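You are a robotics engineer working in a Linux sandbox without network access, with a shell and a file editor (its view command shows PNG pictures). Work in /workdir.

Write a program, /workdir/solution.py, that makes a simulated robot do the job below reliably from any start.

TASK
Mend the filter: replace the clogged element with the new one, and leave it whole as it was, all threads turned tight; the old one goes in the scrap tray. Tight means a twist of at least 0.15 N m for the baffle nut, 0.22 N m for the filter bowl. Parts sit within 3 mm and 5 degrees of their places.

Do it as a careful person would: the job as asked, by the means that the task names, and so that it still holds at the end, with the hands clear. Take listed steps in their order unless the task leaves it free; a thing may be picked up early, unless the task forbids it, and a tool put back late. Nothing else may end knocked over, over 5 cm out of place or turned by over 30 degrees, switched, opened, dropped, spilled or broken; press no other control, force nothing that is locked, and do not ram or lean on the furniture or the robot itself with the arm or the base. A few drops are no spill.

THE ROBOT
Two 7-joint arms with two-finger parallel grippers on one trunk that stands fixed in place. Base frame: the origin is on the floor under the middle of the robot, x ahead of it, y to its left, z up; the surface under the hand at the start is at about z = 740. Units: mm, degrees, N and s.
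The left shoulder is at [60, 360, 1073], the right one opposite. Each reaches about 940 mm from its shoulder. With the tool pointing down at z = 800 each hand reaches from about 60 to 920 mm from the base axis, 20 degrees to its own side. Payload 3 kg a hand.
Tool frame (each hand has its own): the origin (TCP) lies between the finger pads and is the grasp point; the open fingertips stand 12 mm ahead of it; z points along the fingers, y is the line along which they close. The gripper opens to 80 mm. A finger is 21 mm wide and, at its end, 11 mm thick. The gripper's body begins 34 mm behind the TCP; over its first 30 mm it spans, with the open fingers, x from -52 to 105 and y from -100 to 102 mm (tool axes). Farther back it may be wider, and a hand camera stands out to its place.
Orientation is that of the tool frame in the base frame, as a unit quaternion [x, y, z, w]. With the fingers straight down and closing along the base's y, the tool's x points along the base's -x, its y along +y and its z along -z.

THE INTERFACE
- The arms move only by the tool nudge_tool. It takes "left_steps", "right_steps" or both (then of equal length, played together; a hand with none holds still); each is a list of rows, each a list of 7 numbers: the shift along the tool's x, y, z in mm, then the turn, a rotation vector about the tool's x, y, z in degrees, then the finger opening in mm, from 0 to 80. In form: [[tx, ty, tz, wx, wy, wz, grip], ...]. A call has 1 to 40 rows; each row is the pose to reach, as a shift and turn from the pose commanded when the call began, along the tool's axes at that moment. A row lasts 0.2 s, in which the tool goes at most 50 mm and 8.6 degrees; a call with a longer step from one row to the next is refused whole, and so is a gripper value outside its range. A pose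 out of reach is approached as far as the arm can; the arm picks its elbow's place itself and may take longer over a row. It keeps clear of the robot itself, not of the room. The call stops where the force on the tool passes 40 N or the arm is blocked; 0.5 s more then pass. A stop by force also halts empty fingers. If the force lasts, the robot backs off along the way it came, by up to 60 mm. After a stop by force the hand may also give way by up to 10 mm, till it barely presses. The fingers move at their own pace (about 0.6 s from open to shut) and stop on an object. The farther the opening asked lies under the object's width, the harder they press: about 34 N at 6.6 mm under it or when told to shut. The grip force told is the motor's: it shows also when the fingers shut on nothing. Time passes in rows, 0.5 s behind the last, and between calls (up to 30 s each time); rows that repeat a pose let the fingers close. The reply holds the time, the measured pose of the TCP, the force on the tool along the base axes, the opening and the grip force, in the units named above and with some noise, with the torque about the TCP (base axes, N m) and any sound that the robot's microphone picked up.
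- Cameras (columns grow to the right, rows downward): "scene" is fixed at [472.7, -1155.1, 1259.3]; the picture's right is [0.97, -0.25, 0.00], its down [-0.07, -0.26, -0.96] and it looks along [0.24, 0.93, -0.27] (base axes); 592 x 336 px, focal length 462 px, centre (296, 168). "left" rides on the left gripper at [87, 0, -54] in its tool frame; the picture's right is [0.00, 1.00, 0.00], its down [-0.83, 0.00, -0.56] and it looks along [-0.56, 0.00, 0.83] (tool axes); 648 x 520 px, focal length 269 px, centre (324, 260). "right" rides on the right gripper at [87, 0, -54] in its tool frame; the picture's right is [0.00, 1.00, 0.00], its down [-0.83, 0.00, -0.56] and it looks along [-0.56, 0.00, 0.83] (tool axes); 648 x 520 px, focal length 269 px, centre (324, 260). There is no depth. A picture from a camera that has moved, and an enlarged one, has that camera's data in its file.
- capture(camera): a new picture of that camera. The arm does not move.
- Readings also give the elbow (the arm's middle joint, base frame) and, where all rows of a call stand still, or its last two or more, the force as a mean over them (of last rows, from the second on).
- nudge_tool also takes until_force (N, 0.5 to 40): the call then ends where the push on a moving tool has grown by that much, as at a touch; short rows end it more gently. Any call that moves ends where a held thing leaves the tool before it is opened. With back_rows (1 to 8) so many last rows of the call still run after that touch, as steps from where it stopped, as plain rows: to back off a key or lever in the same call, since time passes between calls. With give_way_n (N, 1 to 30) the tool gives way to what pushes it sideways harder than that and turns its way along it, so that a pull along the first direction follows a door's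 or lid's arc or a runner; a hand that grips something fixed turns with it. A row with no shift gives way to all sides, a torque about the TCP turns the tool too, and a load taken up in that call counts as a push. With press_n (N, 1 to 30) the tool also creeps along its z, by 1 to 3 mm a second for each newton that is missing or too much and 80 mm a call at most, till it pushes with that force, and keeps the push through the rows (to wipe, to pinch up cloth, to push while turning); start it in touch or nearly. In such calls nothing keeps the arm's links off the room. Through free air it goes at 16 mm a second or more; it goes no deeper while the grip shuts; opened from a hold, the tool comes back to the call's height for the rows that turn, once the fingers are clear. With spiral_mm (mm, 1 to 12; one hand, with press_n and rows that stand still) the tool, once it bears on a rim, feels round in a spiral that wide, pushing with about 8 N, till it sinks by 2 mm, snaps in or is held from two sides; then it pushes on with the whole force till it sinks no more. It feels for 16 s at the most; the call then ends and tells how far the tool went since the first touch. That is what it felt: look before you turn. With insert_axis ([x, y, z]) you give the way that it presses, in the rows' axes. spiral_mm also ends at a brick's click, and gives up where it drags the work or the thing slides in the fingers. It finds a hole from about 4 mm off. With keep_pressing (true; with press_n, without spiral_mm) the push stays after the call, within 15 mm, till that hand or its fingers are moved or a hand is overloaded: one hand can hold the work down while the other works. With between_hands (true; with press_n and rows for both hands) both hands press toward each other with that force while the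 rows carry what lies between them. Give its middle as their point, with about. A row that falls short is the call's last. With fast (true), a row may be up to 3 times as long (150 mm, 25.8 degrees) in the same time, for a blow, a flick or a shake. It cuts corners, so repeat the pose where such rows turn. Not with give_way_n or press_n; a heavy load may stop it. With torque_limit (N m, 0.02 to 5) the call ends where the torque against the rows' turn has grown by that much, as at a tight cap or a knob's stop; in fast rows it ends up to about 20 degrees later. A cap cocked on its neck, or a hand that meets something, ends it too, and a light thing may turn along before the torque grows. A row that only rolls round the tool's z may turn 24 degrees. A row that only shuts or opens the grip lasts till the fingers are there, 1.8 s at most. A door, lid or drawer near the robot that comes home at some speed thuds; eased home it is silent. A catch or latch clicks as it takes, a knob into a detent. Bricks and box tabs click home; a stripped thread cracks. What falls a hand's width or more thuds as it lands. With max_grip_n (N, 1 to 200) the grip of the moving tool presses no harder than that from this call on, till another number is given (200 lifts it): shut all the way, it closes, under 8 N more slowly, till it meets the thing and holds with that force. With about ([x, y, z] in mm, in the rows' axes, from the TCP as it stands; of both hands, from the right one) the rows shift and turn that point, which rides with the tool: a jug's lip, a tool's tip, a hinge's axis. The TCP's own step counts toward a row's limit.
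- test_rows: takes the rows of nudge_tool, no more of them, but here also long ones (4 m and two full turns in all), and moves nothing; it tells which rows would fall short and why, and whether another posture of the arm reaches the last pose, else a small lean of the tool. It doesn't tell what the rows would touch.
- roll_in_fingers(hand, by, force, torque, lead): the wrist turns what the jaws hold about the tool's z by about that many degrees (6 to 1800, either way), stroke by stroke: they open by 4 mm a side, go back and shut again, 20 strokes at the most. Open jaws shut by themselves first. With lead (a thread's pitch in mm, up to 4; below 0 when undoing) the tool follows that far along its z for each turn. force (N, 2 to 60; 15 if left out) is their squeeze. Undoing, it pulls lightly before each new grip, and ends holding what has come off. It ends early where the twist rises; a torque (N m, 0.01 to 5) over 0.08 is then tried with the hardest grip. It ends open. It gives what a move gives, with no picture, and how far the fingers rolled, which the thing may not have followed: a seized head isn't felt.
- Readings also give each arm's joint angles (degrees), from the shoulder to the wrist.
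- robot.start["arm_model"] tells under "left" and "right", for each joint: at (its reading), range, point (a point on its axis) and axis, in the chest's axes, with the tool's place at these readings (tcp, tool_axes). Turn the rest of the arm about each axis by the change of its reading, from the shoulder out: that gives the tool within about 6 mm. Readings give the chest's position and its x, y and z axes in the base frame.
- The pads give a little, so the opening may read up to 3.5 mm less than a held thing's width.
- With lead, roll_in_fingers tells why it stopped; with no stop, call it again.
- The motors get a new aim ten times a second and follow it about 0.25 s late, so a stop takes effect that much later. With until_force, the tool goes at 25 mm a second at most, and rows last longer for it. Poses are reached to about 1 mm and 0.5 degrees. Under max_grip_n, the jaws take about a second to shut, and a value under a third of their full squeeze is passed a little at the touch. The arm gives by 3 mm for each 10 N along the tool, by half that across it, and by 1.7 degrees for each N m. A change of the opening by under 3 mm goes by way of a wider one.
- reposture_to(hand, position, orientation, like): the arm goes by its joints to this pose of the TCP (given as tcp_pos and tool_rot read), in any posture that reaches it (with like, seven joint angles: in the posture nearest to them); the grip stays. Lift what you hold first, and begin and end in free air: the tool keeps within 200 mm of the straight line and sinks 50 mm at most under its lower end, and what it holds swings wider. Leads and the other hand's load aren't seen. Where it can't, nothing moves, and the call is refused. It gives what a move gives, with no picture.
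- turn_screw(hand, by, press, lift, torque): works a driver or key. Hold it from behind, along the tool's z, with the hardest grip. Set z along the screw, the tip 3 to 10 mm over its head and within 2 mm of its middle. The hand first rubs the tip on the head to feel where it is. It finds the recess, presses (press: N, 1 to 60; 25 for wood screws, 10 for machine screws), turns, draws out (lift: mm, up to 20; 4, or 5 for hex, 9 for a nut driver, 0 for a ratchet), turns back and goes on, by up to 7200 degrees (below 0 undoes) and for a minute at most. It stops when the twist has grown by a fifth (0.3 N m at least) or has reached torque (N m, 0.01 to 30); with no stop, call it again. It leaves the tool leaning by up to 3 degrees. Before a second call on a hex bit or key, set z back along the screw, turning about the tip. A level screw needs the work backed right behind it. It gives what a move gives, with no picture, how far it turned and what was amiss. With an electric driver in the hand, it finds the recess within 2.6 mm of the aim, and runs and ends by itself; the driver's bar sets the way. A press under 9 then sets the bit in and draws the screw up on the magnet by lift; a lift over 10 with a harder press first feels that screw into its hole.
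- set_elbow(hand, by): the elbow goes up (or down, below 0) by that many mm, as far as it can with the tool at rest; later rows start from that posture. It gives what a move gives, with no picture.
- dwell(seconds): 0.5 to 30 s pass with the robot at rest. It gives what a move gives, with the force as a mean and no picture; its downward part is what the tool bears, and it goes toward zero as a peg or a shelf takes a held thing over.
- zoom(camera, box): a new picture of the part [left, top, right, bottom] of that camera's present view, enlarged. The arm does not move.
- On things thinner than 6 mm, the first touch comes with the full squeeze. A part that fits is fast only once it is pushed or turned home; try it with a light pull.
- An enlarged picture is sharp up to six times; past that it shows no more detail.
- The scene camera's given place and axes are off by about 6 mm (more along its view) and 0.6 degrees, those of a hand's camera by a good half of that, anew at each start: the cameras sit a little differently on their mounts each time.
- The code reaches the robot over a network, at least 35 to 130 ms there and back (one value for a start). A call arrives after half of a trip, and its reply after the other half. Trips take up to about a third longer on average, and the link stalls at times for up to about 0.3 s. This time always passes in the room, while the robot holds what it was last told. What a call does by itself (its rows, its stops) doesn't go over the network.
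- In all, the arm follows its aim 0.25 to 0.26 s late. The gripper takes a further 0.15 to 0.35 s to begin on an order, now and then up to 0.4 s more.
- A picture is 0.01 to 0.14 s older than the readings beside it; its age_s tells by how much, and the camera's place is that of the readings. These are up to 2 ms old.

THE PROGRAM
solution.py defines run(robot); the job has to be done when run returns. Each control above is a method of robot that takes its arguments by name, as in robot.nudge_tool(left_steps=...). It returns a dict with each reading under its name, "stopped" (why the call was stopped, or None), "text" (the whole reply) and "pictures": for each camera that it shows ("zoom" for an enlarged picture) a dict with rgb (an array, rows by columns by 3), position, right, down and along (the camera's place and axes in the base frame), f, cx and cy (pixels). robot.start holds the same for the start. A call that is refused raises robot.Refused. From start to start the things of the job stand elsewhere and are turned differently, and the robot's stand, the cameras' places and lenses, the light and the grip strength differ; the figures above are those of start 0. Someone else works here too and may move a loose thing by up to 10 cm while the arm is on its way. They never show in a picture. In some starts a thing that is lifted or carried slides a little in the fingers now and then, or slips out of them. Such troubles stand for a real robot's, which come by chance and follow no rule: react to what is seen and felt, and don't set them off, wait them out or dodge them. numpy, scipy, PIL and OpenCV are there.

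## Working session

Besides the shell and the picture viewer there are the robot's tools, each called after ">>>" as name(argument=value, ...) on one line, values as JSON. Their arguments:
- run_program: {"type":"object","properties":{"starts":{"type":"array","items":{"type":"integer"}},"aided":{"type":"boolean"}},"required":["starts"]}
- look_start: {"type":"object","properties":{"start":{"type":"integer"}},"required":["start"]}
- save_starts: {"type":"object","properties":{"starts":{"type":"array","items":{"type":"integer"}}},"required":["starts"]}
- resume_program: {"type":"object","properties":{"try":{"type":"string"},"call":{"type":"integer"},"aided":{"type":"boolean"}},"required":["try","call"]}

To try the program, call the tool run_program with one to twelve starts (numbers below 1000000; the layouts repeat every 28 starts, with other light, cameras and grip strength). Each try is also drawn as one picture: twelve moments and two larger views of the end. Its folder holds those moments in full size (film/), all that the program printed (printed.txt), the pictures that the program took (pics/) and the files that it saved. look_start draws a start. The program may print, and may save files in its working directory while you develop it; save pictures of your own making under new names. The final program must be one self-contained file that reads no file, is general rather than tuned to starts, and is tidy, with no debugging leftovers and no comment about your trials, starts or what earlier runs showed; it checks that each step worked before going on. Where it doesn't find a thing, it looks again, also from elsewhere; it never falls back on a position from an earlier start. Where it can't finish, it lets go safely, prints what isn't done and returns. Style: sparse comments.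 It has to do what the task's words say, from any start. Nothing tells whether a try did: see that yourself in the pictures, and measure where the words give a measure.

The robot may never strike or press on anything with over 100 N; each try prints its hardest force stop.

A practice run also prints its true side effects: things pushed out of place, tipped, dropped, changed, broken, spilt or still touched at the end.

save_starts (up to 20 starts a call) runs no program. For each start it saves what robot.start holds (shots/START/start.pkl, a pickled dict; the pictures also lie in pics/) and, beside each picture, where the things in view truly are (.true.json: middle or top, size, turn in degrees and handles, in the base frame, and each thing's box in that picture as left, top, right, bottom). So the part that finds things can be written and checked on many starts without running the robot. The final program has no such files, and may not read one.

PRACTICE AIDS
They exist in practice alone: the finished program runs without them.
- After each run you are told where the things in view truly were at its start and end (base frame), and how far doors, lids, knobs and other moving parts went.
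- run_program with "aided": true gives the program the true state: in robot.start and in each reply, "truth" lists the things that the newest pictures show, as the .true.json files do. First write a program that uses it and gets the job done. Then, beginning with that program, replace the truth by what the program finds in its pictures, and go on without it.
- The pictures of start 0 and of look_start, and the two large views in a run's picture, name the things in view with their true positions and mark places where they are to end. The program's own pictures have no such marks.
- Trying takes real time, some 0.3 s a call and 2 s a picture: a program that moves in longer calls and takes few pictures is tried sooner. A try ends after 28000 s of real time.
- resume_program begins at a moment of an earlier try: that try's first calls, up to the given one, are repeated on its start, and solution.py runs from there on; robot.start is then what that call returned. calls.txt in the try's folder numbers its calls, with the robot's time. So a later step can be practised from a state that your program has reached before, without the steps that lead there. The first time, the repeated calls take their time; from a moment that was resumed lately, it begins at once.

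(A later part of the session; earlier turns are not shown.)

```bash
cd /workdir && ls runs | tail -14; cat dev.py; cat sm.sh
```

```text
035_start26
035_start5
036_start2001
036_start2002
036_start2003
036_start2004
036_start2005
036_start2006
036_start2007
036_start2008
036_start2009
036_start2010
036_start2011
036_start2012


# ================= development harness
import pickle, traceback, time as _time, zlib
np.set_printoptions(precision=1, suppress=True, linewidth=220)
ELB = np.zeros(4); LOG = []; _print = print
def print(*a, **k):
    LOG.append(' '.join(str(x) for x in a))
class Spy:
    def __init__(s, r):
        s.r, s.start, s.Refused = r, r.start, r.Refused
        s.T = {}; s.fresh = {}; s.clock = 0; s.note(r.start); s.n = 0
        s.rng = np.random.default_rng(zlib.crc32(repr((r.start['left_tcp_pos'], r.start['right_tcp_pos'], SEED)).encode()))
        s.budget = None; s.used = set()
    def note(s, rep):
        s.clock = rep.get('clock', s.clock)
        if 'left_elbow' in rep:
            ELB[:] = np.maximum(ELB, [rep['left_elbow'][1], -rep['right_elbow'][1], abs(rep['left_joint angles'][2]), abs(rep['right_joint angles'][2])])
        if rep.get('pictures') and rep.get('truth') is not None:
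            s.fresh = {t['name']: t for t in rep['truth']}; s.T.update(s.fresh)
    def inject(s, f, kw):
        side = 'left' if 'left_steps' in kw else 'right'; arm = [a for a in JOB[0].arms if a.side == side][0]
        title = JOB[0].steps[0][0] if JOB[0].steps else ''
        if not arm.load or 'press_n' in kw: return None
        if title not in s.used:
            s.used.add(title); s.budget = s.rng.uniform(5, 400) if s.rng.random() < SLIP.get(arm.load.name, 0) else None
        if s.budget is None: return None
        rows = kw[side + '_steps']; P = np.vstack([[0, 0, 0], np.array(rows)[:, :3]]); d = np.cumsum(np.linalg.norm(np.diff(P, axis=0), axis=1))
        if d[-1] < s.budget: s.budget -= d[-1]; return None
        k = int(np.searchsorted(d, s.budget)); s.budget = None; w = min(80, arm.load.width + 14)
        new = rows[:k] + [r[:6] + [w] for r in (rows[k:] + rows[-1:] * 2)[:3]]
        f(**{side + '_steps': new}); rep = f(**{side + '_steps': [[0] * 7] * 5}); rep = dict(rep); rep['stopped'] = 'INJECTED SLIP'
        return rep
    def __getattr__(s, name):
        f = getattr(s.r, name)
        def call(**kw):
            rep = (name == 'nudge_tool' and SLIP and s.inject(f, kw)) or f(**kw); s.note(rep); s.n += 1
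            ex = [l for l in rep['text'].split('\n') if l.startswith(('heard', 'fingers rolled', 'the right tool', 'the left tool'))]
            if name == 'test_rows':
                if 'every row is in reach' not in rep: print('   test:', rep['text'][:120])
            elif rep.get('stopped') or ex:
                side = kw.get('hand') or ('left' if 'left_steps' in kw else 'right')
                print(f"   t{s.clock:.0f} {side[0]} {rep.get(side+'_tcp_pos')} w{rep.get(side+'_grip_width')} F{[int(x) for x in rep.get(side+'_wrist_force')]}", (rep['stopped'] or '').split(';')[0].replace('the force on the tool changed by as much as was asked','touch').replace('stopped in ','').replace(f' ({side} hand)','')[:100], [e.replace(f'the {side} tool went since the first touch','went') for e in ex] or '')
            return rep
        return call
PLANS = []; SPY = None; SAVED = []; TAG = ['']
def tp(name):
    t = SPY.fresh.get(name) or SPY.T.get(name)
    return 'T?' if not t else f"T{[int(x) for x in t['centre']]} t{t['tilt']} y{t['yaw']:.0f}" + ('' if name in SPY.fresh else '(old)')
def fmt(p): return 'None' if p is None else f'{p.mid} t{p.tilt:.0f} s{p.score:.2f}'
_vinit = View.__init__
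def vinit(self, pic, camera, rows=None, level=None):
    _vinit(self, pic, camera, rows, level)
    if SAVE and TAG[0]:
        SAVED.append(dict(tag=TAG[0], pic={**pic, 'rgb': cv2.imencode('.jpg', pic['rgb'], [cv2.IMWRITE_JPEG_QUALITY, 98, cv2.IMWRITE_JPEG_SAMPLING_FACTOR, cv2.IMWRITE_JPEG_SAMPLING_FACTOR_444])[1]}, rows=rows, level=level, cam=(camera.cast, camera.shift, camera.turn), truth=dict(SPY.fresh), clock=SPY.clock,
                          arms={a.side: (a.aim.p, a.aim.rot.as_matrix(), a.reading('grip_width'), a.grasp and (a.grasp.mid.copy(), a.grasp.axis)) for a in JOB[0].arms}))
View.__init__ = vinit
JOB = []
def hook(name, before=None, after=None, cls=Job):
    f = getattr(cls, name)
    def g(self, *a, **k):
        old = TAG[0]
        if before: before(self, *a)
        try:
            out = f(self, *a, **k)
        finally:
            TAG[0] = old
        if after: after(self, out, *a)
        return out
    setattr(cls, name, g)
def tag(t): TAG[0] = t
def a_survey(self, out, _):
    print(f't{SPY.clock:.0f} filter', self.bench.filter, tp('bowl guard'), 'win %.1f' % self.windows, 'tray', None if self.bench.tray is None else self.bench.tray.mean(0), tp('scrap tray'))
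hook('survey', None, a_survey)
hook('hunt', lambda s, part, *a: tag('hunt ' + part.name))
hook('look_for_tray', lambda s: tag('tray scrap tray'), lambda s, out: print(f'  t{SPY.clock:.0f} tray', s.bench.tray.mean(0), np.linalg.norm(np.diff(s.bench.tray[:3], axis=0), axis=1), tp('scrap tray')))
hook('examine', lambda s, part, *a: tag('examine ' + part.name), lambda s, out, part, p, v: print(f'  t{SPY.clock:.0f} examine', part.name, fmt(p), '->', fmt(out), tp(part.name)))
hook('locate', None, lambda s, out, part: print(f'  t{SPY.clock:.0f} LOCATED', part.name, fmt(s.bench.poses[part]), 'axis', (100 * s.bench.poses[part].axis).round(), tp(part.name)))
def a_plan(self, out, part, goal, detour):
    arm, aim, grip, target = out
    import copy; b = self.bench; PLANS.append(dict(n=SPY.n, part=part.name, poses={p.name: (q.mid, q.axis, q.turn) for p, q in b.poses.items()}, fixed=b.fixed.astype(np.int16), filter=b.filter, tray=b.tray, goal=goal and (goal.mid, goal.axis), tilt=goal.slack if goal else 0, detour=detour, shoulders=[a.shoulder for a in self.arms]))
    print(f'  t{SPY.clock:.0f} #{SPY.n} plan', part.name, arm.side, aim.p, 'yaw %.0f' % aim.yaw, aim.lean, 'h%.0f o%.0f' % (grip.hold, grip.opening), '->', target.mid, 'goal' if target is goal else 'spot' if target.tilt < 45 else 'LYING')
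hook('plan', None, a_plan)
hook('delivery', None, lambda s, aim, arm, *a: print(f'  t{SPY.clock:.0f} deliver', aim.p, 'yaw %.0f' % aim.yaw, aim.lean))
TW = []
hook('twist', None, lambda s, out, n: TW.append(round(100 * out) + 0.0 if n > 6 else round(100 * out)), Arm)
def yaw_now(s, arm, part):
    s.robot.capture(camera=arm.side); return tp(part.name)
hook('screw_on', lambda s, arm, part: print('  engaged', yaw_now(s, arm, part)), lambda s, out, arm, part: print('  rolled', yaw_now(s, arm, part)))
hook('tighten', lambda *a: TW.clear(), lambda s, out, arm, part: print('  twists', TW, yaw_now(s, arm, part)))
_fit = fit; LAST = [None]
def fit(*a, **k):
    LAST[0] = _fit(*a, **k); return LAST[0]
def b_down(self, h): LAST[0] = None; tag('down ' + self.load.name); self.before = self.load_pose()
hook('load_is_down', b_down, lambda s, out, h: LAST[0] and print(f'  t{SPY.clock:.0f} down?', out, s.load.name, s.before.mid, 'seen', fmt(LAST[0]), tp(s.load.name)), Arm)
_confirm = Job.confirm
def confirm(self, arm, part, pose):
    tag('confirm ' + part.name); out = None
    try:
        out = _confirm(self, arm, part, pose); return out
    finally:
        tag(''); print(f'  t{SPY.clock:.0f} confirm', part.name, pose.mid, '->', fmt(LAST[0]), tp(part.name), 'turn %.0f' % out.turn if part is GUARD and out else '')
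Job.confirm = confirm
_init = Job.__init__
def init(self, robot):
    _init(self, robot); JOB.append(self)
Job.__init__ = init
_run = run
def run(robot):
    global SPY
    SPY = Spy(robot)
    try:
        _run(SPY)
    except Exception:
        print(traceback.format_exc())
    print('END t', SPY.clock, 'elbows', ELB.round(), 'cpu', _time.process_time())
    open('log.txt', 'w').write('\n'.join(LOG) + '\n')
    pickle.dump(PLANS, open('plans.pkl', 'wb'))
    if SAVE: pickle.dump(SAVED, open('views.pkl', 'wb'))
def juggle_do(self):
    rng = SPY.rng
    for _ in range(5):
        self.attempt(*self.steps.pop(0))
    for part in JUGGLE:
        held = []
        def get(part): held[:] = [self.fetch(part, self.bench.seated(part))]
        try:
            self.attempt('get', get, part)
            for k in range(7):
                arm = held[0]
                for _ in range(30):
                    p = np.array([*self.bench.filter, 880 + part.hold]) + rng.uniform(55, 130) * tilted(90, rng.uniform(60, 300))
                    aim = replace(arm.aim, p=p)
                    if np.isfinite(arm.strain(p, aim.rot.as_matrix())): break
                try:
                    self.travel(arm, aim); arm.go(arm.aim.moved(UP * rng.uniform(0, 40))); arm.load = None; arm.go(opening=part.width + 14, hold=3); arm.load = part; p = arm.aim.p
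                except Retry: pass
                print('DROP', part.name, p.round()); first = [True]
                def again(part):
                    if first.pop() if first else False:
                        arm.slipped, arm.load = part, None; raise Retry('dropped')
                    get(part)
                self.attempt('get', again, part); print('RECOVERED')
            self.let_go()
        except (Failed, Retry) as e:
            print('LOST', e, tp(part.name)); self.let_go()
SAVE = True; SEED = 1
SLIP = {}
JUGGLE = ()
if JUGGLE: Job.do = juggle_do
#!/bin/bash
for d in runs/$1_*; do f=$d/log.txt; [ -f $f ] || f=$d/printed.txt; echo "${d#runs/}: $(grep -E "Trouble|Stopped|Error|END|tightened|left the tool" $f | sed -E 's/Trouble on the way to ([a-z]+)[^:]*: /\1: /; s/The (baffle|filter) (nut|bowl) is tightened to ([0-9.]+) N m./\2 \3/; s/Not done.*//; s/ +t[0-9]+ [rl] (\[[^]]*\]).*left the tool.*/\1/; s/ from the fingers//; s/something is in the way/BUMP/; s/ cpu.*//; s/the (bowl|filter|baffle|clogged|new) (guard|bowl|nut|element)/\1 \2/' | cut -c1-110 | tr '\n' ' ')"; done
```

```bash
cd /workdir && grep -n -B32 -A14 "did not run home" runs/036_start2003/log.txt | cut -c1-220; echo ------; grep -n -B12 -A16 "did not snap" runs/036_start2003/log.txt | cut -c1-220
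```

```text
21-   t366 r [730.6, 8.5, 864.4] w32.8 F[0, 0, 0]  ['fingers rolled: -891.0']
22-   t443 r [731.8, 10.9, 862.6] w31.8 F[-1, 0, 0]  ['fingers rolled: -900.0']
23-   t489 r [729.6, 10.3, 871.8] w19.3 F[0, -1, 0] it has come off its thread and is still held ['fingers rolled: -429.0']
24-  t493 deliver [591.1  82.  759.2] yaw 180 [-3.  0.]
25-   t503 r [592.3, 81.7, 761.4] w19.6 F[0, 0, 0] row 15: touch 
26-  t508 confirm baffle nut [590.7  81.7 749.5] -> [593.2  82.6 749.5] t0 s0.98 T[593, 82, 749] t0 y22 
27-Done: take off the baffle nut.
28-  t521 tray [831. 200.] [106. 132.] T[830, 200, 755] t0 y-90
29-  t521 #145 plan clogged element left [730.3  10.8 833. ] yaw -0 [0. 0.] h27 o48 -> [831. 200. 762.] goal
30-  t525 confirm clogged element [730.3  10.8 824. ] -> [728.6  10.9 824. ] t0 s0.99 T[730, 10, 824] t0 y-90 
31-  t534 deliver [830.1 200.3 772.7] yaw -15 [ 8.8 -2.4]
32-   t544 l [830.4, 200.8, 774.0] w26.4 F[0, 0, 0] row 19: touch 
33-  t548 confirm clogged element [834.  199.8 762. ] -> [833.  201.6 762. ] t0 s0.83 T[833, 200, 762] t0 y-104 
34-  t550 tray [831. 200.] [106. 132.] T[830, 200, 755] t0 y-90
35-Done: put the clogged element in the scrap tray.
36-  t556 #171 plan new element right [ 734.4 -141.9  767. ] yaw 120 [0. 0.] h27 o48 -> [730.3  10.8 824. ] goal
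37-  t567 confirm new element [ 734.4 -141.9  758. ] -> [ 733.8 -143.3  758. ] t0 s0.91 T[734, -142, 758] t0 y5 
38-  t576 deliver [730.6  10.4 833.4] yaw 120 [-0.   0.1]
39-   t588 r [731.2, 11.9, 846.1] w24.7 F[0, -1, 0] row 17: touch 
40-  t588 down? False new element [731.   12.3 836.8] seen [729.7  11.6 834. ] t0 s0.48 T[730, 12, 835] t0 y7
41-   t591 r [730.6, 9.7, 836.1] w24.7 F[0, 0, 0] row 4: it sank and bears again, or is held from two sides ['went: [-0.7, -0.1, -9.4]']
42-  t595 confirm new element [730.3  10.8 824. ] -> [730.9   9.  824. ] t0 s0.58 T[730, 11, 824] t0 y7 
43-Done: fit the new element.
44-  t595 #197 plan baffle nut right [593.2  82.6 758. ] yaw 180 [0. 0.] h18 o43 -> [730.3  10.8 851.5] goal
45-  t603 confirm baffle nut [593.2  82.6 749.5] -> [593.5  82.3 749.5] t0 s0.98 T[593, 82, 749] t0 y22 
46-  t612 deliver [730.6  10.8 859.1] yaw 165 [ 0. -0.]
47-   t621 r [730.1, 9.5, 864.4] w20.4 F[1, -2, 1] row 10: touch 
48-  engaged T[730, 10, 858] t0 y7
49-   t693 r [730.0, 9.7, 857.0] w47.0 F[0, 0, 0]  ['fingers rolled: 970.0']
50-   t758 r [729.6, 10.9, 859.7] w34.1 F[0, 0, 0]  ['fingers rolled: 890.0']
51-   t829 r [729.2, 11.8, 860.3] w33.5 F[0, 0, 0]  ['fingers rolled: 900.0']
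52-   t903 r [729.9, 7.1, 860.3] w33.2 F[0, -1, 0]  ['fingers rolled: 900.0']
53:Trouble on the way to fit the baffle nut: the baffle nut did not run home in 3660 degrees ().
54-  t914 examine baffle nut [730.3  10.8 857.5] t0 s0.00 -> [729.9  10.2 850.3] t0 s0.97 T[730, 10, 852] t0 y-8
55-  t914 LOCATED baffle nut [729.9  10.2 850.3] t0 s0.97 axis [  0.   0. 100.] T[730, 10, 852] t0 y-8
56-  t914 #239 plan baffle nut right [729.9  10.2 858.8] yaw 165 [0. 0.] h18 o43 -> [730.3  10.8 851.5] goal
57-  t927 confirm baffle nut [729.9  10.2 850.3] -> [729.1  11.1 850.3] t0 s0.97 T[730, 10, 852] t0 y-8 
58-   t1002 r [730.6, 9.8, 860.3] w33.1 F[0, 0, 0]  ['fingers rolled: -791.0']
59-   t1079 r [730.4, 8.8, 864.1] w34.2 F[0, 0, 0]  ['fingers rolled: -900.0']
60-   t1126 r [730.5, 10.6, 870.8] w21.2 F[0, 0, 0] it has come off its thread and is still held ['fingers rolled: -529.0']
61-  t1130 deliver [729.8  11.  860. ] yaw 165 [-0.  0.]
62-   t1135 r [730.5, 10.9, 865.8] w21.0 F[1, -1, 0] row 9: touch 
63-  engaged T[730, 10, 858] t0 y-22
64-   t1208 r [730.9, 10.3, 858.3] w46.8 F[0, 1, 0]  ['fingers rolled: 970.0']
65-   t1273 r [730.0, 10.8, 860.6] w34.2 F[0, 0, 0]  ['fingers rolled: 880.0']
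66-   t1321 r [730.4, 10.5, 860.1] w34.0 F[0, 0, -1] the twist at the wrist rose to the torque asked for ['fingers rolled: 341.0']
67-  rolled T[730, 10, 852] t0 y-33
------
81-  t1773 confirm filter bowl [730.3  10.8 847. ] -> [730.8  10.1 847. ] t0 s0.82 T[730, 10, 848] t0 y-36 
82-Done: fit the filter bowl.
83-  t1782 #613 plan bowl guard left [688.2 175.7 812. ] yaw 0 [0. 0.] h72 o79 -> [730.3  10.8 834. ] goal
84-  t1789 confirm bowl guard [688.2 175.7 778. ] -> [703.9 163.3 778. ] t0 s-0.03 T[733, 128, 778] t0 y-88 
85-Trouble on the way to fit the bowl guard: the bowl guard is not where it was.
86-  t1800 examine bowl guard [688.2 175.7 778. ] t0 s0.00 -> [731.4 128.8 778. ] t0 s0.76 T[733, 128, 778] t0 y-88
87-  t1800 LOCATED bowl guard [731.4 128.8 778. ] t0 s0.76 axis [  0.   0. 100.] T[733, 128, 778] t0 y-88
88-  t1800 #628 plan bowl guard left [731.4 128.8 812. ] yaw -135 [-0. -0.] h72 o79 -> [730.3  10.8 834. ] goal
89-  t1805 confirm bowl guard [731.4 128.8 778. ] -> [734.1 128.5 778. ] t0 s0.75 T[733, 128, 778] t0 y-88 turn 6
90-  t1813 deliver [731.3  11.6 867.7] yaw -141 [-0. -0.]
91-   t1827 l [731.2, 13.0, 868.5] w54.9 F[3, 0, -1] row 33: touch ['heard: snap']
92-  t1834 confirm bowl guard [730.3  10.8 834. ] -> [731.1  10.2 834. ] t0 s0.70 T[730, 10, 834] t0 y-94 turn -5
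93:Trouble on the way to fit the bowl guard: the bowl guard did not snap in as it was.
94-  t1853 examine bowl guard [730.3  10.8 834. ] t0 s0.00 -> [730.1  10.4 833.6] t0 s0.72 T[730, 10, 834] t0 y-94
95-  t1853 LOCATED bowl guard [730.1  10.4 833.6] t0 s0.72 axis [  0.   0. 100.] T[730, 10, 834] t0 y-94
96-  t1853 #665 plan bowl guard right [730.1  10.4 867.6] yaw 165 [0. 0.] h72 o79 -> [730.3  10.8 834. ] goal
97-  t1858 confirm bowl guard [730.1  10.4 833.6] -> [730.1   9.5 833.6] t0 s0.66 T[730, 10, 834] t0 y-94 turn -5
98-   t1866 r [730.3, 8.7, 881.6] w55.3 F[-1, 0, 0]  ['heard: pop']
99-  t1866 deliver [731.4  10.7 867.7] yaw 171 [ 0.2 -0. ]
100-   t1875 r [731.1, 9.8, 865.5] w55.6 F[-1, -2, -1] row 27: touch ['heard: snap']
101-  t1881 confirm bowl guard [730.3  10.8 834. ] -> [731.7   9.3 834. ] t0 s0.67 T[730, 10, 834] t0 y-88 turn 0
102-Done: fit the bowl guard.
103-  t1901 examine clogged element [833.  201.6 762. ] t0 s0.00 -> [833.7 200.5 758. ] t0 s0.95 T[833, 200, 762] t0 y-104
104-  t1901 LOCATED clogged element [833.7 200.5 758. ] t0 s0.95 axis [ -0.  -0. 100.] T[833, 200, 762] t0 y-104
105-  t1908 tray [829. 201.] [106. 130.] T[830, 200, 755] t0 y-90
106-Done: see that the clogged element is still in the tray.
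107-END t 1913.1 elbows [369. 376.  40.  42.] cpu 57.352520949
```

```bash
cd /workdir && grep -n -B12 -A16 "did not snap" runs/036_start2011/log.txt | cut -c1-220; echo -----; grep -n -B16 -A12 "shut to 0" runs/036_start2005/log.txt | cut -c1-220
```

```text
66-  rolled T[730, -90, 848] t0 y-76
67-The filter bowl is tightened to 0.32 N m.
68-  twists [0.0, 32, 22.0, 19.0, 10.0, 0.0, 39, 33.0] T[730, -90, 847] t0 y-76
69-  t1305 confirm filter bowl [730.4 -89.8 847. ] -> [730.1 -90.7 847. ] t0 s0.97 T[730, -90, 847] t0 y-76 
70-Done: fit the filter bowl.
71-  t1305 #590 plan bowl guard right [ 723.9 -256.9  812. ] yaw 120 [0. 0.] h72 o79 -> [730.4 -89.8 834. ] goal
72-  t1312 confirm bowl guard [ 723.9 -256.9  778. ] -> [ 724.3 -257.7  778. ] t0 s0.88 T[723, -256, 778] t0 y-89 turn 0
73-  t1320 deliver [730.3 -89.7 868.6] yaw 120 [-0.   0.1]
74-   t1334 r [731.2, -90.9, 893.6] w56.2 F[0, -1, -1] row 27: touch 
75-  t1334 down? False bowl guard [731.2 -91.  859. ] seen [731.6 -90.7 856.6] t0 s0.90 T[730, -89, 858] t2 y-84
76-   t1339 r [731.2, -92.6, 869.3] w56.0 F[1, -1, -1] row 4: it sank and bears again, or is held from two sides ['went: [-0.1, -1.1, -0.9]', 'heard: snap']
77-  t1344 confirm bowl guard [730.4 -89.8 834. ] -> [730.2 -89.8 834. ] t0 s0.71 T[730, -90, 834] t0 y-84 turn 5
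78:Trouble on the way to fit the bowl guard: the bowl guard did not snap in as it was.
79-  t1357 examine bowl guard [730.4 -89.8 834. ] t0 s0.00 -> [730.2 -90.1 831.8] t0 s0.73 T[730, -90, 834] t0 y-84
80-  t1357 LOCATED bowl guard [730.2 -90.1 831.8] t0 s0.73 axis [  0.   0. 100.] T[730, -90, 834] t0 y-84
81-  t1357 #624 plan bowl guard right [730.2 -90.1 865.8] yaw 165 [0. 0.] h72 o79 -> [730.4 -89.8 834. ] goal
82-  t1363 confirm bowl guard [730.2 -90.1 831.8] -> [729.8 -89.1 831.8] t0 s0.66 T[730, -90, 834] t0 y-84 turn 5
83-   t1371 r [729.6, -90.8, 880.4] w55.7 F[0, 0, 0]  ['heard: pop']
84-  t1371 deliver [729.7 -89.6 867.3] yaw 160 [0. 0.]
85-   t1380 r [728.9, -89.5, 865.2] w55.7 F[-2, -1, 0] row 27: touch ['heard: snap']
86-  t1387 confirm bowl guard [730.4 -89.8 834. ] -> [731.1 -89.7 834. ] t0 s0.69 T[730, -90, 834] t0 y-89 turn 0
87-Done: fit the bowl guard.
88-  t1406 examine clogged element [828.7 101.6 762. ] t0 s0.00 -> [832.6  99.2 758. ] t0 s0.91 T[831, 99, 762] t0 y-89
89-  t1406 LOCATED clogged element [832.6  99.2 758. ] t0 s0.91 axis [  0.  -0. 100.] T[831, 99, 762] t0 y-89
90-  t1413 tray [830. 103.] [104. 130.] T[830, 100, 755] t0 y-90
91-Done: see that the clogged element is still in the tray.
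92-END t 1418.0 elbows [366. 415.  41.  43.] cpu 41.065967882
-----
30-  t469 confirm clogged element [730.9   9.7 824. ] -> [730.    9.8 824. ] t0 s1.00 T[730, 10, 824] t0 y-90 
31-  t477 deliver [869.7 -64.7 770.3] yaw 180 [29.9 -0. ]
32-   t488 r [870.8, -64.3, 770.5] w26.6 F[-1, 0, 0] row 14: touch 
33-  t492 confirm clogged element [870.5 -64.3 762. ] -> [868.3 -63.8 762. ] t0 s1.00 T[869, -65, 762] t0 y-45 
34-  t499 tray [870.2 -67.1] [102.8 140.3] T[869, -66, 755] t0 y5
35-Done: put the clogged element in the scrap tray.
36-  t499 #165 plan new element right [ 785.4 -246.2  767. ] yaw -75 [0. 0.] h27 o48 -> [730.9   9.7 824. ] goal
37-  t504 confirm new element [ 785.4 -246.2  758. ] -> [ 782.7 -246.8  758. ] t0 s0.90 T[784, -246, 758] t0 y-23 
38-  t513 deliver [730.9   9.7 832.8] yaw -15 [-0.  0.]
39-   t527 r [731.9, 9.0, 842.7] w24.5 F[0, 0, 0] row 18: touch 
40-  t527 down? False new element [731.9   9.  834. ] seen [731.2   6.7 833.5] t0 s0.47 T[731, 9, 835] t1 y53
41-   t530 r [730.4, 10.8, 833.1] w24.5 F[0, 0, 0] row 4: it sank and bears again, or is held from two sides ['went: [-0.5, -0.4, -10.3]']
42-  t534 confirm new element [730.9   9.7 824. ] -> [729.1   9.6 824. ] t0 s0.53 T[731, 10, 824] t0 y53 
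43-Done: fit the new element.
44-  t534 #190 plan baffle nut right [592.6 -46.6 758. ] yaw -15 [0. 0.] h18 o43 -> [730.9   9.7 851.5] goal
45-  t541 confirm baffle nut [592.6 -46.6 749.5] -> [591.7 -48.6 749.5] t0 s0.98 T[592, -47, 749] t0 y-83 
46:Trouble on the way to fit the baffle nut: the fingers shut to 0 mm, which is not the baffle nut.
47-  t561 examine baffle nut [591.7 -48.6 749.5] t0 s0.00 -> [591.  -48.7 749.5] t0 s-0.20 T[602, 43, 749] t0 y-84
48-  t583 examine baffle nut [602.5  43.4 748.7] t4 s0.92 -> [602.5  43.5 749.5] t0 s0.99 T[602, 43, 749] t0 y-84
49-  t583 LOCATED baffle nut [602.5  43.5 749.5] t0 s0.99 axis [  0.   0. 100.] T[602, 43, 749] t0 y-84
50-  t609 examine filter bowl [616.3 128.7 791. ] t0 s0.00 -> [617.1 128.1 791. ] t0 s0.88 T[615, 129, 791] t0 y-60
51-  t609 LOCATED filter bowl [617.1 128.1 791. ] t0 s0.88 axis [  0.   0. 100.] T[615, 129, 791] t0 y-60
52-  t637 #235 plan baffle nut right [602.5  43.5 758. ] yaw 30 [21.7 12.5] h18 o43 -> [730.9   9.7 851.5] goal
53-  t648 confirm baffle nut [602.5  43.5 749.5] -> [601.1  41.5 749.5] t0 s0.99 T[602, 43, 749] t0 y-84 
54-  t656 deliver [731.    9.8 860. ] yaw 45 [17.7 17.7]
55-   t665 r [730.0, 10.9, 874.9] w19.8 F[0, 0, 0] row 7: touch 
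56-  t665 down? False baffle nut [729.9  10.8 866.4] seen [732.    8.7 863.7] t0 s0.50 T[732, 12, 864] t0 y-68
57-   t668 r [729.2, 8.8, 867.9] w19.8 F[0, 0, 0] row 4: it sank and bears again, or is held from two sides ['went: [-2.4, -1.8, -6.2]']
58-  engaged T[730, 10, 858] t0 y-68
```

```bash
cd /workdir && cat src/b_vision.py
```

```text
# ---------------------------------------------------------------- pictures

class Camera:
    """What is learnt about one camera: its colour cast and how it sits on its mount."""

    def __init__(self):
        self.cast = None
        self.shift = np.zeros(3)
        self.turn = np.zeros(3)


class View:
    """One picture, with soft masks for the colours of the job, judged against the table's colour."""

    def __init__(self, pic, camera, rows=None, level=None):
        self.camera = camera
        self.f, self.centre = float(pic['f']), np.array([pic['cx'], pic['cy']], float)
        self.given_eye = np.array(pic['position'], float)
        self.given_axes = np.array([pic['right'], pic['down'], pic['along']], float)
        self.aim()
        self.masks = {}
        logs = np.log(cv2.GaussianBlur(pic['rgb'].astype(np.float32), (0, 0), 0.8) + 2)
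        tint, light = logs[:rows, :, [0, 2]] - logs[:rows, :, [1]], logs.mean(-1)
        self.size = np.array(tint.shape[1::-1])
        if camera.cast is None:
            camera.cast = self.table_tint(tint)
        self.u, self.v = np.moveaxis(tint - camera.cast, -1, 0).copy()
        bare = np.hypot(self.u, self.v) < 0.04
        if level is None:
            self.all_light = light - np.median(light[:rows][bare] if bare.mean() > 0.04 else light)
        else:
            self.all_light = light - np.median(light) + level
        self.light = self.all_light[:rows]

    def table_tint(self, tint):
        x, y = np.mgrid[560:900:5, -400:250:5]
        uv, _ = self.project(np.dstack([x, y, np.full(x.shape, TABLE)]).reshape(-1, 3))
        uv = uv[np.all((uv > 0) & (uv < self.size - 1), axis=1)].astype(int)
        seen = tint[uv[:, 1], uv[:, 0]]
        cast = np.median(seen, axis=0)
        return np.median(seen[np.linalg.norm(seen - cast, axis=1) < 0.08], axis=0).astype(np.float32)

    def aim(self):
        self.eye = self.given_eye + self.camera.shift @ self.given_axes
        self.axes = Rot.from_rotvec(self.camera.turn).as_matrix().T @ self.given_axes

    def project(self, points):
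        q = (points - self.eye) @ self.axes.T
        depth = np.maximum(q[..., 2], 1.0)
        return self.centre - 0.5 + self.f * q[..., :2] / depth[..., None], depth

    def mask(self, colour):
        if colour not in self.masks:
            u, v, light = self.u, self.v, self.light
            grey = np.hypot(u - 0.11, v + 0.15)
            self.masks[colour] = {
                'table': lambda: ramp(np.hypot(u, v), 0.085, 0.055) * ramp(light, -1.0, -0.8),
                'blue': lambda: ramp(v - u, 0.25, 0.5) * ramp(v, 0.1, 0.2),
                'red': lambda: ramp(u + v, 0.3, 0.6) * ramp(u, 0.5, 0.7),
                'green': lambda: ramp(-u, 0.1, 0.25) * ramp(-v, 0.25, 0.45),
                'white': lambda: ramp(u - v, 0.07, 0.19) * ramp(grey, 0.2, 0.14) * ramp(light, -1.15, -0.85),
                'pale': lambda: self.mask('white') * ramp(light, -0.6, -0.1),
                'brown': lambda: ramp(u - v, 0.35, 0.65) * ramp(u + v, 0.5, 0.25) * ramp(light, 0.0, -0.25)
                * ramp(u, 0.15, 0.25),
                'brass': lambda: ramp(-v, 0.35, 0.6) * ramp(u, 0.0, 0.12) * ramp(u + v, 0.0, -0.2),
                'dark': lambda: ramp(light, -0.45, -0.85) * ramp(grey, 0.45, 0.3),
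            }[colour]().astype(np.float32)
        return self.masks[colour]

    def sample(self, image, uv, outside=0.0):
        flat = np.clip(uv, -9, 9999).astype(np.float32).reshape(-1, 2)
        pad = np.zeros((-len(flat) % 1024, 2), np.float32)
        out = cv2.remap(image, np.vstack([flat, pad]).reshape(-1, 1024, 2), None, cv2.INTER_LINEAR,
                        borderMode=cv2.BORDER_CONSTANT, borderValue=outside)
        return out.ravel()[:len(flat)].reshape(uv.shape[:-1])

    def colour_at(self, colour, points, outside=0.0):
        return self.sample(self.mask(colour), self.project(points)[0], outside)


ARC = np.linspace(-1, 1, 19)
SIDE = np.linspace(0, 1, 14)[1:-1]
RING = tilted(90, np.arange(0, 360, 18))
ALONG = np.concatenate([0 * ARC, SIDE, 0 * ARC + 1, SIDE[::-1]])


def crosses(eye, points, radius, z0, z1, reach):
    """Whether the sight lines through points, in a part's own axes, meet a cylinder within so many of their lengths."""
    ray = points - eye
    ends = np.sort([(z - eye[..., 2]) / np.where(ray[..., 2] == 0, 1e-6, ray[..., 2]) for z in (z0, z1)], axis=0)
    t = np.clip(-eye[..., 0] * ray[..., 0] / (ray[..., 0] ** 2 + ray[..., 1] ** 2 + 1e-6), ends[0], np.minimum(ends[1], reach))
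    return (ends[0] < reach) & (np.hypot(eye[..., 0] + t * ray[..., 0], t * ray[..., 1]) < radius)


def outline_score(view, part, mids, axes, gap):
    """For many poses at once: the share of the part's outline that has its colour within and not without."""
    foot = mids - axes * part.length / 2
    sight = view.eye - foot
    height = np.sum(sight * axes, axis=1, keepdims=True)
    across = sight - height * axes
    away = np.linalg.norm(across, axis=1, keepdims=True)
    frame = np.stack([unit(across), np.cross(axes, unit(across)), axes], axis=1)
    eye = np.dstack([away, 0 * away, height])
    gap = max(gap, 0.9 * norm(sight[0]) / view.f)
    score = total = 0.0
    for piece in part.look:
        colour, radius, z0, z1 = piece
        if colour == 'glass':
            continue
        half = np.arccos(np.clip(radius / np.maximum(away, 1e-6), 0, 1))
        near, far = half * ARC, np.pi - (np.pi - half) * ARC
        angle = np.hstack([np.where(height < z0, far, near), half + 0 * SIDE,
                           np.where(height > z1, far, near)[:, ::-1], -half + 0 * SIDE])
        ring = np.stack([np.cos(angle), np.sin(angle), 0 * angle], axis=-1)
        edge = ring * radius + np.outer(z0 + ALONG * (z1 - z0), UP)
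        out = (ring + np.outer(2 * ALONG - 1, UP)) * min(gap, 0.6 * radius, 0.5 * (z1 - z0))
        inner, outer = (view.project(foot[:, None] + (edge + side * out) @ frame)[0] for side in (-1, 1))
        weight = np.linalg.norm(np.roll(inner + outer, 1, axis=1) - np.roll(inner + outer, -1, axis=1), axis=-1)
        for other in part.look:
            if other is not piece:
                points, reach = (edge + 0.5 * out, 9) if other[0] == colour else (edge - out, 1)
                weight *= ~crosses(eye, points, *other[1:], reach)
        inside = view.sample(view.mask(colour), inner, 0.5)
        outside = view.sample(view.mask(colour), outer, 0.5)
        score = score + np.sum(weight * (inside - outside - 0.2 * (1 - inside)), axis=1)
        total = total + weight.sum(axis=1)
    if part.bore:
        face = foot + axes * part.length * (height > part.length / 2)
        facing = abs(np.sum(unit(view.eye - face) * axes, axis=1))
        for radius, inward in ((part.bore, 1), (part.radius, -1)):
            (lit, depth), (dim, _) = (view.project(face[:, None] + (RING * (radius + side * min(gap, 2.5))) @ frame)
                                      for side in (inward, -inward))
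            step = np.tanh((view.sample(view.light, lit) - view.sample(view.light, dim)) / 0.3)
            weight = 30 * facing * radius * view.f / depth[:, 0]
            score = score + weight * np.mean(step * view.sample(view.mask(part.look[0][0]), lit), axis=1)
            total = total + weight
    return score / np.maximum(total, 1e-6)


def seeing(views, point):
    return [v for v in views if np.all(abs(v.project(point)[0] - v.size / 2) < v.size / 2)]


def agreement(views, part, mids, axes, gap, count):
    """Mean outline score of the best few views, since the others may be blocked."""
    scores = [outline_score(v, part, mids, axes, gap) for v in views] + [np.zeros(len(mids))] * (count - len(views))
    return np.sort(scores, axis=0)[-count:].mean(axis=0)


def fit(views, part, guess, shifts, tilts=(), rounds=16):
    """Refine a pose by a shrinking random search along the given shift (mm) and tilt (radian) vectors."""
    shifts, tilts = np.reshape(shifts, (-1, 3)), np.reshape(tilts, (-1, 3))
    k, n = len(shifts), len(shifts) + len(tilts)
    rng = np.random.default_rng(0)
    mean, cov = np.zeros(n), np.eye(n)
    count, views = min(3, len(views)), seeing(views, guess.mid)

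    def poses(x):
        return guess.mid + x[:, :k] @ shifts, unit(guess.axis + x[:, k:] @ tilts)

    gap = min(4.0, 0.8 * np.linalg.norm(shifts, axis=1).max())
    for gap in np.maximum(gap * 0.85 ** np.arange(rounds), 0.3):
        x = rng.multivariate_normal(mean, cov, 50 * n)
        x[0] = mean
        mids, axes = poses(x)
        best = x[np.argsort(-agreement(views, part, mids, axes, gap, max(count, len(views) - 2)))[:6 * n]]
        cov = 0.25 * cov + 0.75 * (best - mean).T @ (best - mean) / len(best)
        mean = best.mean(axis=0)
    pose = Pose(*(a[0] for a in poses(mean[None])))
    if part.either_way and pose.axis[2] < 0:
        pose.axis = -pose.axis
    pose.score = float(agreement(views, part, pose.mid[None], pose.axis[None], 1.5, count)[0])
    return pose


def fit_free(views, part, guess, spread=4.0, tilt=0.15):
    return fit(views, part, guess, spread * np.eye(3), tilt * around(guess.axis, np.array([0, 90])), 20)


AXES = unit([a for a in np.ndindex(3, 3, 3) if a != (1, 1, 1)] - np.ones(3))


def search(views, part, low, high):
    """Likely poses of a part between two corners, the best first."""
    colour, radius, height = part.spot
    step = min(6.0, 0.7 * radius)
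    grid = np.stack(np.meshgrid(*map(np.arange, low, high, [step] * 3), indexing='ij'), axis=-1).astype(np.float32)
    pro, con = np.zeros((2,) + grid.shape[:3], np.float32)
    for view in views:
        uv = view.project(grid)[0]
        pro += view.sample(view.mask(colour), uv)
        con += view.sample(2 * view.mask('table') + 0.25 * (1 - view.mask(colour)), uv)
    votes = (pro / (pro + con + 0.5)) ** 2 * (pro > 1.2)
    size = round(3.4 * radius / step)
    large = ndimage.maximum_filter(ndimage.minimum_filter(votes > 0.2, (size, size, 1)), (size + 4, size + 4, 3))
    peak = ndimage.gaussian_filter(votes * ~large, 0.5 * radius / step)
    tops = np.argwhere((peak == ndimage.maximum_filter(peak, (5, 5, 7))) & (peak > 0.03))
    rng, guesses, upright = np.random.default_rng(0), [], np.tile(UP, (100, 1))
    for top in grid[tuple(tops[np.argsort(-peak[tuple(tops.T)])[:64]].T)]:
        for axes, on_floor in ((upright, True), (upright, False), (np.repeat(AXES, 8, axis=0), False)):
            mids = top + axes * (part.length / 2 - height) + rng.normal(0, 0.35 * radius, axes.shape)
            if on_floor:
                mids[:, 2] = low[2] + part.length / 2
            scores = agreement(seeing(views, top), part, mids, axes, 4.0, min(3, len(views)))
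            scores[mids[:, 2] - part.drop(axes[:, 2]) < TABLE - 15] = 0
            guesses.append(Pose(mids[scores.argmax()], axes[scores.argmax()], scores.max()))
    guesses = [fit(views, part, g, 3 * np.eye(3), rounds=5) for g in best_first(guesses)[:16] if g.score > 0.05]
    return best_first(fit_free(views, part, g, tilt=0.2) for g in best_first(guesses)[:5])


def best_first(poses):
    return sorted(poses, key=lambda pose: -pose.score)


def settle(views, part, pose):
    """Correct a fit by what is known of how things come to rest."""
    on_table = abs(pose.lowest(part) - TABLE) < 5
    tilt = min((0, 180, part.rest) if on_table else (0, 180), key=lambda tilt: abs(tilt - pose.tilt))
    if abs(tilt - pose.tilt) > max(9, 270 / max(part.radius, part.length / 2)):
        return pose
    axis = tilted(tilt, bearing(pose.axis))
    height = TABLE + part.drop(axis[2]) if on_table else pose.mid[2]
    return fit(views, part, Pose(np.array([*pose.mid[:2], height]), axis), 2 * np.eye(3)[:3 - on_table],
               0.05 * np.cross(UP, axis) if tilt == part.rest else ())


def judge(views, part, pose):
    """Score a pose by the best two close views, each allowed its own small error."""
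    return float(np.mean(sorted(fit([view], part, pose, view.axes[:2], rounds=6).score for view in views)[-2:]))


def scrutinise(views, part, guess):
    pose = fit_free(views, part, guess, 3.0, 0.08)
    return replace(settle(views, part, pose), score=judge(views, part, pose))


def at_rest(views, part, place):
    """The likeliest way for a part to stand or lie on the table near a place."""
    axes = np.vstack([tilted(tilt, np.arange(0, 360, 1.25)) for tilt in (0, 180, part.rest, part.rest)])
    mids = np.random.default_rng(0).normal(place, 4.0, axes.shape)
    mids[:, 2] = TABLE + part.drop(axes[:, 2])
    best = agreement(views, part, mids, axes, 3.0, len(views)).argmax()
    pose = settle(views, part, Pose(mids[best], axes[best]))
    return replace(pose, score=judge(views, part, pose))


def window_turn(views, pose):
    """The bearing of the guard's six windows, which repeats every 60 degrees."""
    angles = np.arange(0, 360, 2.0)
    normals = tilted(90, angles)
    ring, total = pose.at(GUARD, 33) + 27.8 * normals, 0j
    for view in views:
        facing = np.maximum(np.sum(normals[:, :2] * unit((view.eye - ring)[:, :2]), axis=1) - 0.4, 0)
        blue = view.colour_at('blue', ring)
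        total += np.sum(facing * (np.average(blue, weights=facing + 1e-9) - blue) * np.exp(6j * np.radians(angles)))
    return float(np.degrees(np.angle(total)) / 6)


def upside_down(views, pose):
    """Whether a fit has the guard's ends mixed up: its windows lie a little nearer the foot than the top."""
    normals, rough = around(pose.axis, np.arange(0, 360, 2.0)), np.zeros(2)
    for view in seeing(views, pose.mid):
        ring = fit([view], GUARD, pose, view.axes[:2], rounds=12).at(GUARD, 37.75) + 28 * normals
        facing = np.maximum(np.sum(normals * unit(view.eye - ring), axis=1) - 0.25, 0)
        for end, way in enumerate((-pose.axis, pose.axis)):
            light = view.sample(view.light, view.project(ring + np.r_[25, 16:22.1:0.5][:, None, None] * way)[0])
            rough[end] += np.tanh((light[1:] - light[0]) ** 2 / 0.02).mean(axis=0) @ facing
    return rough[1] > rough[0] + 0.25


def calibrate(views, guard):
    """Solve for the guard's place and the hand cameras' mounts from where each picture puts the guard."""
    cameras = list({id(v.camera): v.camera for v in views}.values())
    n = 3 + 6 * len(cameras)
    prior = np.diag([0.01, 0.01, 2.0] + ([1 / 3.0] * 3 + [1 / 0.006] * 3) * len(cameras))
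    rows, sums = [prior], [prior @ np.r_[guard.mid, np.zeros(n - 3)]]
    for view in views:
        seen = fit([view], GUARD, guard, 5 * np.eye(3), rounds=22)
        if seen.score < 0.45:
            continue
        q = view.axes @ (seen.mid - view.eye)
        sight = unit(seen.mid - view.eye)
        weight = (np.eye(3) - np.outer(sight, sight)) / 0.6 + np.outer(sight, sight) / (0.6 + (norm(q) / 170) ** 2)
        row = np.zeros((3, n))
        k = 3 + 6 * cameras.index(view.camera)
        row[:, :3] = np.eye(3)
        row[:, k:k + 3] = -view.given_axes.T
        row[:, k + 3:k + 6] = -view.given_axes.T @ np.cross(np.eye(3), q).T
        rows.append(weight @ row)
        sums.append(weight @ (view.given_eye + q @ view.given_axes))
    x = np.linalg.lstsq(np.vstack(rows), np.concatenate(sums), rcond=None)[0]
    for k, camera in enumerate(cameras):
        camera.shift, camera.turn = x[3 + 6 * k:6 + 6 * k], x[6 + 6 * k:9 + 6 * k]
    return x[:3], len(rows) - 1
```

```bash
cd /workdir && cat src/c_map.py; sed -n 178,208p src/e_job.py; cat /tmp/ed.py
```

```text
# ---------------------------------------------------------------- the bench

CELL = 2.0
CELLS = np.dstack(np.mgrid[BENCH[0]:BENCH[1]:CELL, BENCH[2]:BENCH[3]:CELL]).astype(np.float32)
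MARGINS = ((0, 20.0), (3, 3.0), (7, 0.8), (13, 0.25))  # gap in mm, and the cost of being nearer


def level(z):
    return np.dstack([CELLS, np.full(CELLS.shape[:2], z, np.float32)])


def distance_to(point):
    return np.linalg.norm(CELLS - point[:2], axis=-1)


def cell_of(points):
    index = np.rint((points[..., :2] - CELLS[0, 0]) / CELL).astype(int)
    return np.clip(index[..., 0], 0, CELLS.shape[0] - 1), np.clip(index[..., 1], 0, CELLS.shape[1] - 1)


def swell(heights, gap):
    return cv2.dilate(heights, cv2.getStructuringElement(cv2.MORPH_ELLIPSE, (2 * round(gap / CELL) + 1,) * 2)) + gap


def rims(part, pose, grow=0.0):
    """For each piece of a part, points round its ends and its middle."""
    ring = around(pose.axis, np.arange(0, 360, 18))
    return [np.vstack([pose.at(part, z) + (r + grow) * ring for z in np.linspace(z0 - grow, z1 + grow, 3)])
            for r, z0, z1 in part.body]


def cover(shape, corners):
    hull = cv2.convexHull(np.rint(np.clip(corners, -9999, 9999)).astype(np.int32))
    return cv2.fillConvexPoly(np.zeros(shape, np.float32), hull, 1.0)


def carve(views, poses):
    """The heights that the pictures leave possible, apart from the known parts."""
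    known = []
    for view in views:
        known.append(np.zeros_like(view.light))
        for part, pose in poses.items():
            for uv, depth in map(view.project, rims(part, pose, 3.0)):
                known[-1] += cover(view.light.shape, uv) * (depth.min() > 1)
    grid = level(TABLE)[::2, ::2]
    heights, solid = grid[..., 2].copy(), np.ones(grid.shape[:2], bool)
    for z in np.r_[3:60:4, 60:215:10]:
        points = grid[solid] + z * UP
        free, seen = np.zeros((2, len(points)))
        for view, mask in zip(views, known):
            uv = view.project(points)[0]
            behind = view.mask('table') + view.mask('green') * (z > 15) + view.mask('red') * (z > 31)
            free += view.sample(behind, uv) > 0.6
            seen += view.sample(1 - mask, uv) > 0.5
        solid[solid] = (free < 1 + (seen > 5)) & (seen > 0)
        if not solid.any():
            break
        heights[solid] = TABLE + z + 2
    return cv2.resize(ndimage.median_filter(heights, 3), CELLS.shape[1::-1], interpolation=cv2.INTER_NEAREST)


def find_tray(views):
    """The corners of the red tray, if all of it is seen."""
    rim = level(TABLE + 22)
    red = sum(v.colour_at('red', rim) for v in views)
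    labels, count = ndimage.label((red > 0.6) & (red > 1.5 * sum(v.colour_at('table', rim) for v in views)))
    if count:
        box = cv2.minAreaRect(CELLS[labels == np.bincount(labels.ravel())[1:].argmax() + 1])
        if 90 < min(box[1]) < 135 and 120 < max(box[1]) < 165:
            return cv2.boxPoints(box)
    return None


def cells_under(points):
    return cover(CELLS.shape[:2], (points[:, 1::-1] - CELLS[0, 0, ::-1]) / CELL) > 0


class Bench:
    """Where the parts are, and how high everything else stands."""

    def __init__(self):
        self.poses = {}
        self.filter = self.tray = None
        self.wanted = None  # the part that the present step is about
        self.fixed = level(TABLE + 190)[..., 2].copy()

    def seated(self, part):
        return standing(part, [*self.filter, TABLE + part.seat])

    def on_filter(self, part, pose=None):
        pose = pose or self.poses[part]
        return abs(pose.axis[2]) > 0.978 and norm(pose.mid[:2] - self.filter) < 7 and pose.lowest(part) > HEAD - 9

    def in_tray(self, part):
        pose = self.poses[part]
        inset = cv2.pointPolygonTest(self.tray, pose.mid[:2].tolist(), True)
        return inset > 12 and pose.lowest(part) < TRAY_FLOOR + 10

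    def landing(self, part, pose):
        """Where to look first for a part that slipped from this pose."""
        if norm(pose.mid[:2] - self.filter) < 30:
            return replace(self.seated(part), turn=pose.turn)
        return standing(part, [*pose.at(part, 0)[:2], TABLE], turn=pose.turn)

    def doubt(self, part, pose):
        """How much less a pose is believed for being sunk in the table, afloat, aslant or far from the filter."""
        low, slant = pose.lowest(part), min(abs(pose.tilt - tilt) for tilt in (0, 180, part.rest))
        support = self.heights(part)[distance_to(pose.mid) < part.radius + 6].max(initial=TABLE)
        return (0.4 * ramp(TABLE - low, 4, 12) + 0.2 * ramp(low - support, 4, 10)
                + 0.1 * ramp(slant, 5, 15) * (low < TABLE + 8) + 0.2 * ramp(norm(pose.mid[:2] - self.filter), 320, 600))

    def survey(self, views):
        heights = carve(views, self.poses)
        off = (CELLS[..., 0] < self.filter[0] - 185) | (CELLS[..., 1] > self.filter[1] + 280)
        heights[off] = TABLE
        out = distance_to(self.filter)
        heights[out < 82] = np.where(swell(heights, 2) > TABLE + 2, np.clip(heights, TABLE + 10, None), TABLE)[out < 82]
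        heights[(out < 82) & (heights > TABLE + 34)] = TABLE + 34
        for radius, top in FILTER_BODY:
            heights[out < radius] = top
        self.fixed = heights

    def heights(self, *but):
        heights = self.fixed.copy()
        if self.tray is not None:
            heights[cells_under(self.tray)] = TRAY_RIM
            heights[cells_under(0.8 * self.tray + 0.2 * self.tray.mean(axis=0))] = TRAY_FLOOR
        for part, pose in self.poses.items():
            for points in rims(part, pose) if part not in but else ():
                under = cells_under(points)
                heights[under] = np.maximum(heights[under], points[:, 2].max())
        return heights

    def skyline(self, load):
        """The heights to keep above in crossing. Far from the filter, thin things may have been missed."""
        tops = swell(self.heights(load), 16)
        if self.filter is None:
            return tops
        return np.where(distance_to(self.filter) > 400, np.maximum(tops, TABLE + 212), tops)

    def crowding(self, points, part, pose):
        """A cost for how near each set of points comes to things while a part is handled at this pose."""
        nested = [other for other in self.poses if self.on_filter(other) and self.on_filter(part, pose)]
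        heights, cells, z = self.heights(part, *nested), cell_of(points), points[..., 2]
        heights[heights <= TRAY_FLOOR] = 0
        return sum(cost * (np.sqrt(np.sum(z < swell(heights, gap)[cells], axis=-1)) + 3 * (z.min(-1) < TABLE + gap / 2))
                   for gap, cost in MARGINS)

    def free_spots(self, part, shoulders):
        """A few places on the table near the filter with room round them for the hand, each with a cost."""
        heights = self.heights(part)
        low = ndimage.distance_transform_edt(heights < TABLE + 3) * CELL
        tall = ndimage.distance_transform_edt(heights < TABLE + 45) * CELL
        far = np.max([distance_to(shoulder) for shoulder in shoulders], axis=0)
        cost = (0.15 * distance_to(self.filter) + np.maximum(115 - tall, 0)
                + 3 * np.maximum(part.radius + 35 - low, 0) + 3 * np.maximum(far - 740, 0)
                + np.interp(self.filter[0] - CELLS[..., 0], (50, 140, 250), (0, 25, 355))
                + 3 * np.maximum(abs(CELLS[..., 1] - self.filter[1] + 10) - 220, 0))
        for other, pose in self.poses.items():
            if other is not part:
                cost += np.maximum((135, 230)[other is self.wanted] - distance_to(pose.mid), 0)
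        for _ in range(3):
            best = np.unravel_index(cost.argmin(), cost.shape)
            yield CELLS[best], cost[best]
            cost[distance_to(CELLS[best]) < 90] = np.inf
            pose.axis = pose.axis * np.copysign(1, pose.axis[2])
            pose.axis = -pose.axis if upside_down(close, pose) else pose.axis
        return pose

    def hunt(self, part, views, examined=()):
        """Search the whole bench, from more sides and with less certainty if need be."""
        examined, places = list(examined), []
        for count in range(len(SIDES) + 1):
            views += self.overview(SIDES[count - 1]) if count else []
            guesses = search(views, part, (530, -560, TABLE), (980, 400, TABLE + 20 + part.length))
            for guess in [guess for guess in guesses if guess.score > 0.3]:
                if all(norm(guess.mid - place) > 20 for place in places):
                    places.append(guess.mid)
                    examined = best_first(examined + [self.examine(part, guess, views)])
                    if examined[0].score > part.sure:
                        break
            if examined and examined[0].score > part.sure - 0.04 * count:
                return examined[0]
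        raise Failed(f'the {part.name} was not found')

    def locate(self, part):
        """Find a part that may no longer be where it was."""
        last, views = self.bench.poses[part], []
        pose = self.examine(part, last, views)
        self.steady = norm(pose.mid - last.mid) < 5
        if pose.score < part.sure - 0.2 * self.steady:
            pose = self.hunt(part, views, [pose])
            self.steady = norm(pose.mid - last.mid) < 5
        self.bench.poses[part] = replace(pose, turn=last.turn)

    def confirm(self, arm, part, pose):
def sub(path, old, new, n=1):
    s = open(path).read()
    assert s.count(old) >= 1, (path, old)
    assert n == 0 or s.count(old) == n, (path, old, s.count(old))
    open(path, 'w').write(s.replace(old, new))
def between(path, a, b, new):
    s = open(path).read(); i = s.index(a); j = s.index(b, i)
    open(path, 'w').write(s[:i] + new + s[j:])
A, B, C, D, E = ['/workdir/src/' + f for f in ('a_base.py', 'b_vision.py', 'c_map.py', 'd_arm.py', 'e_job.py')]
DEV = '/workdir/dev.py'
```

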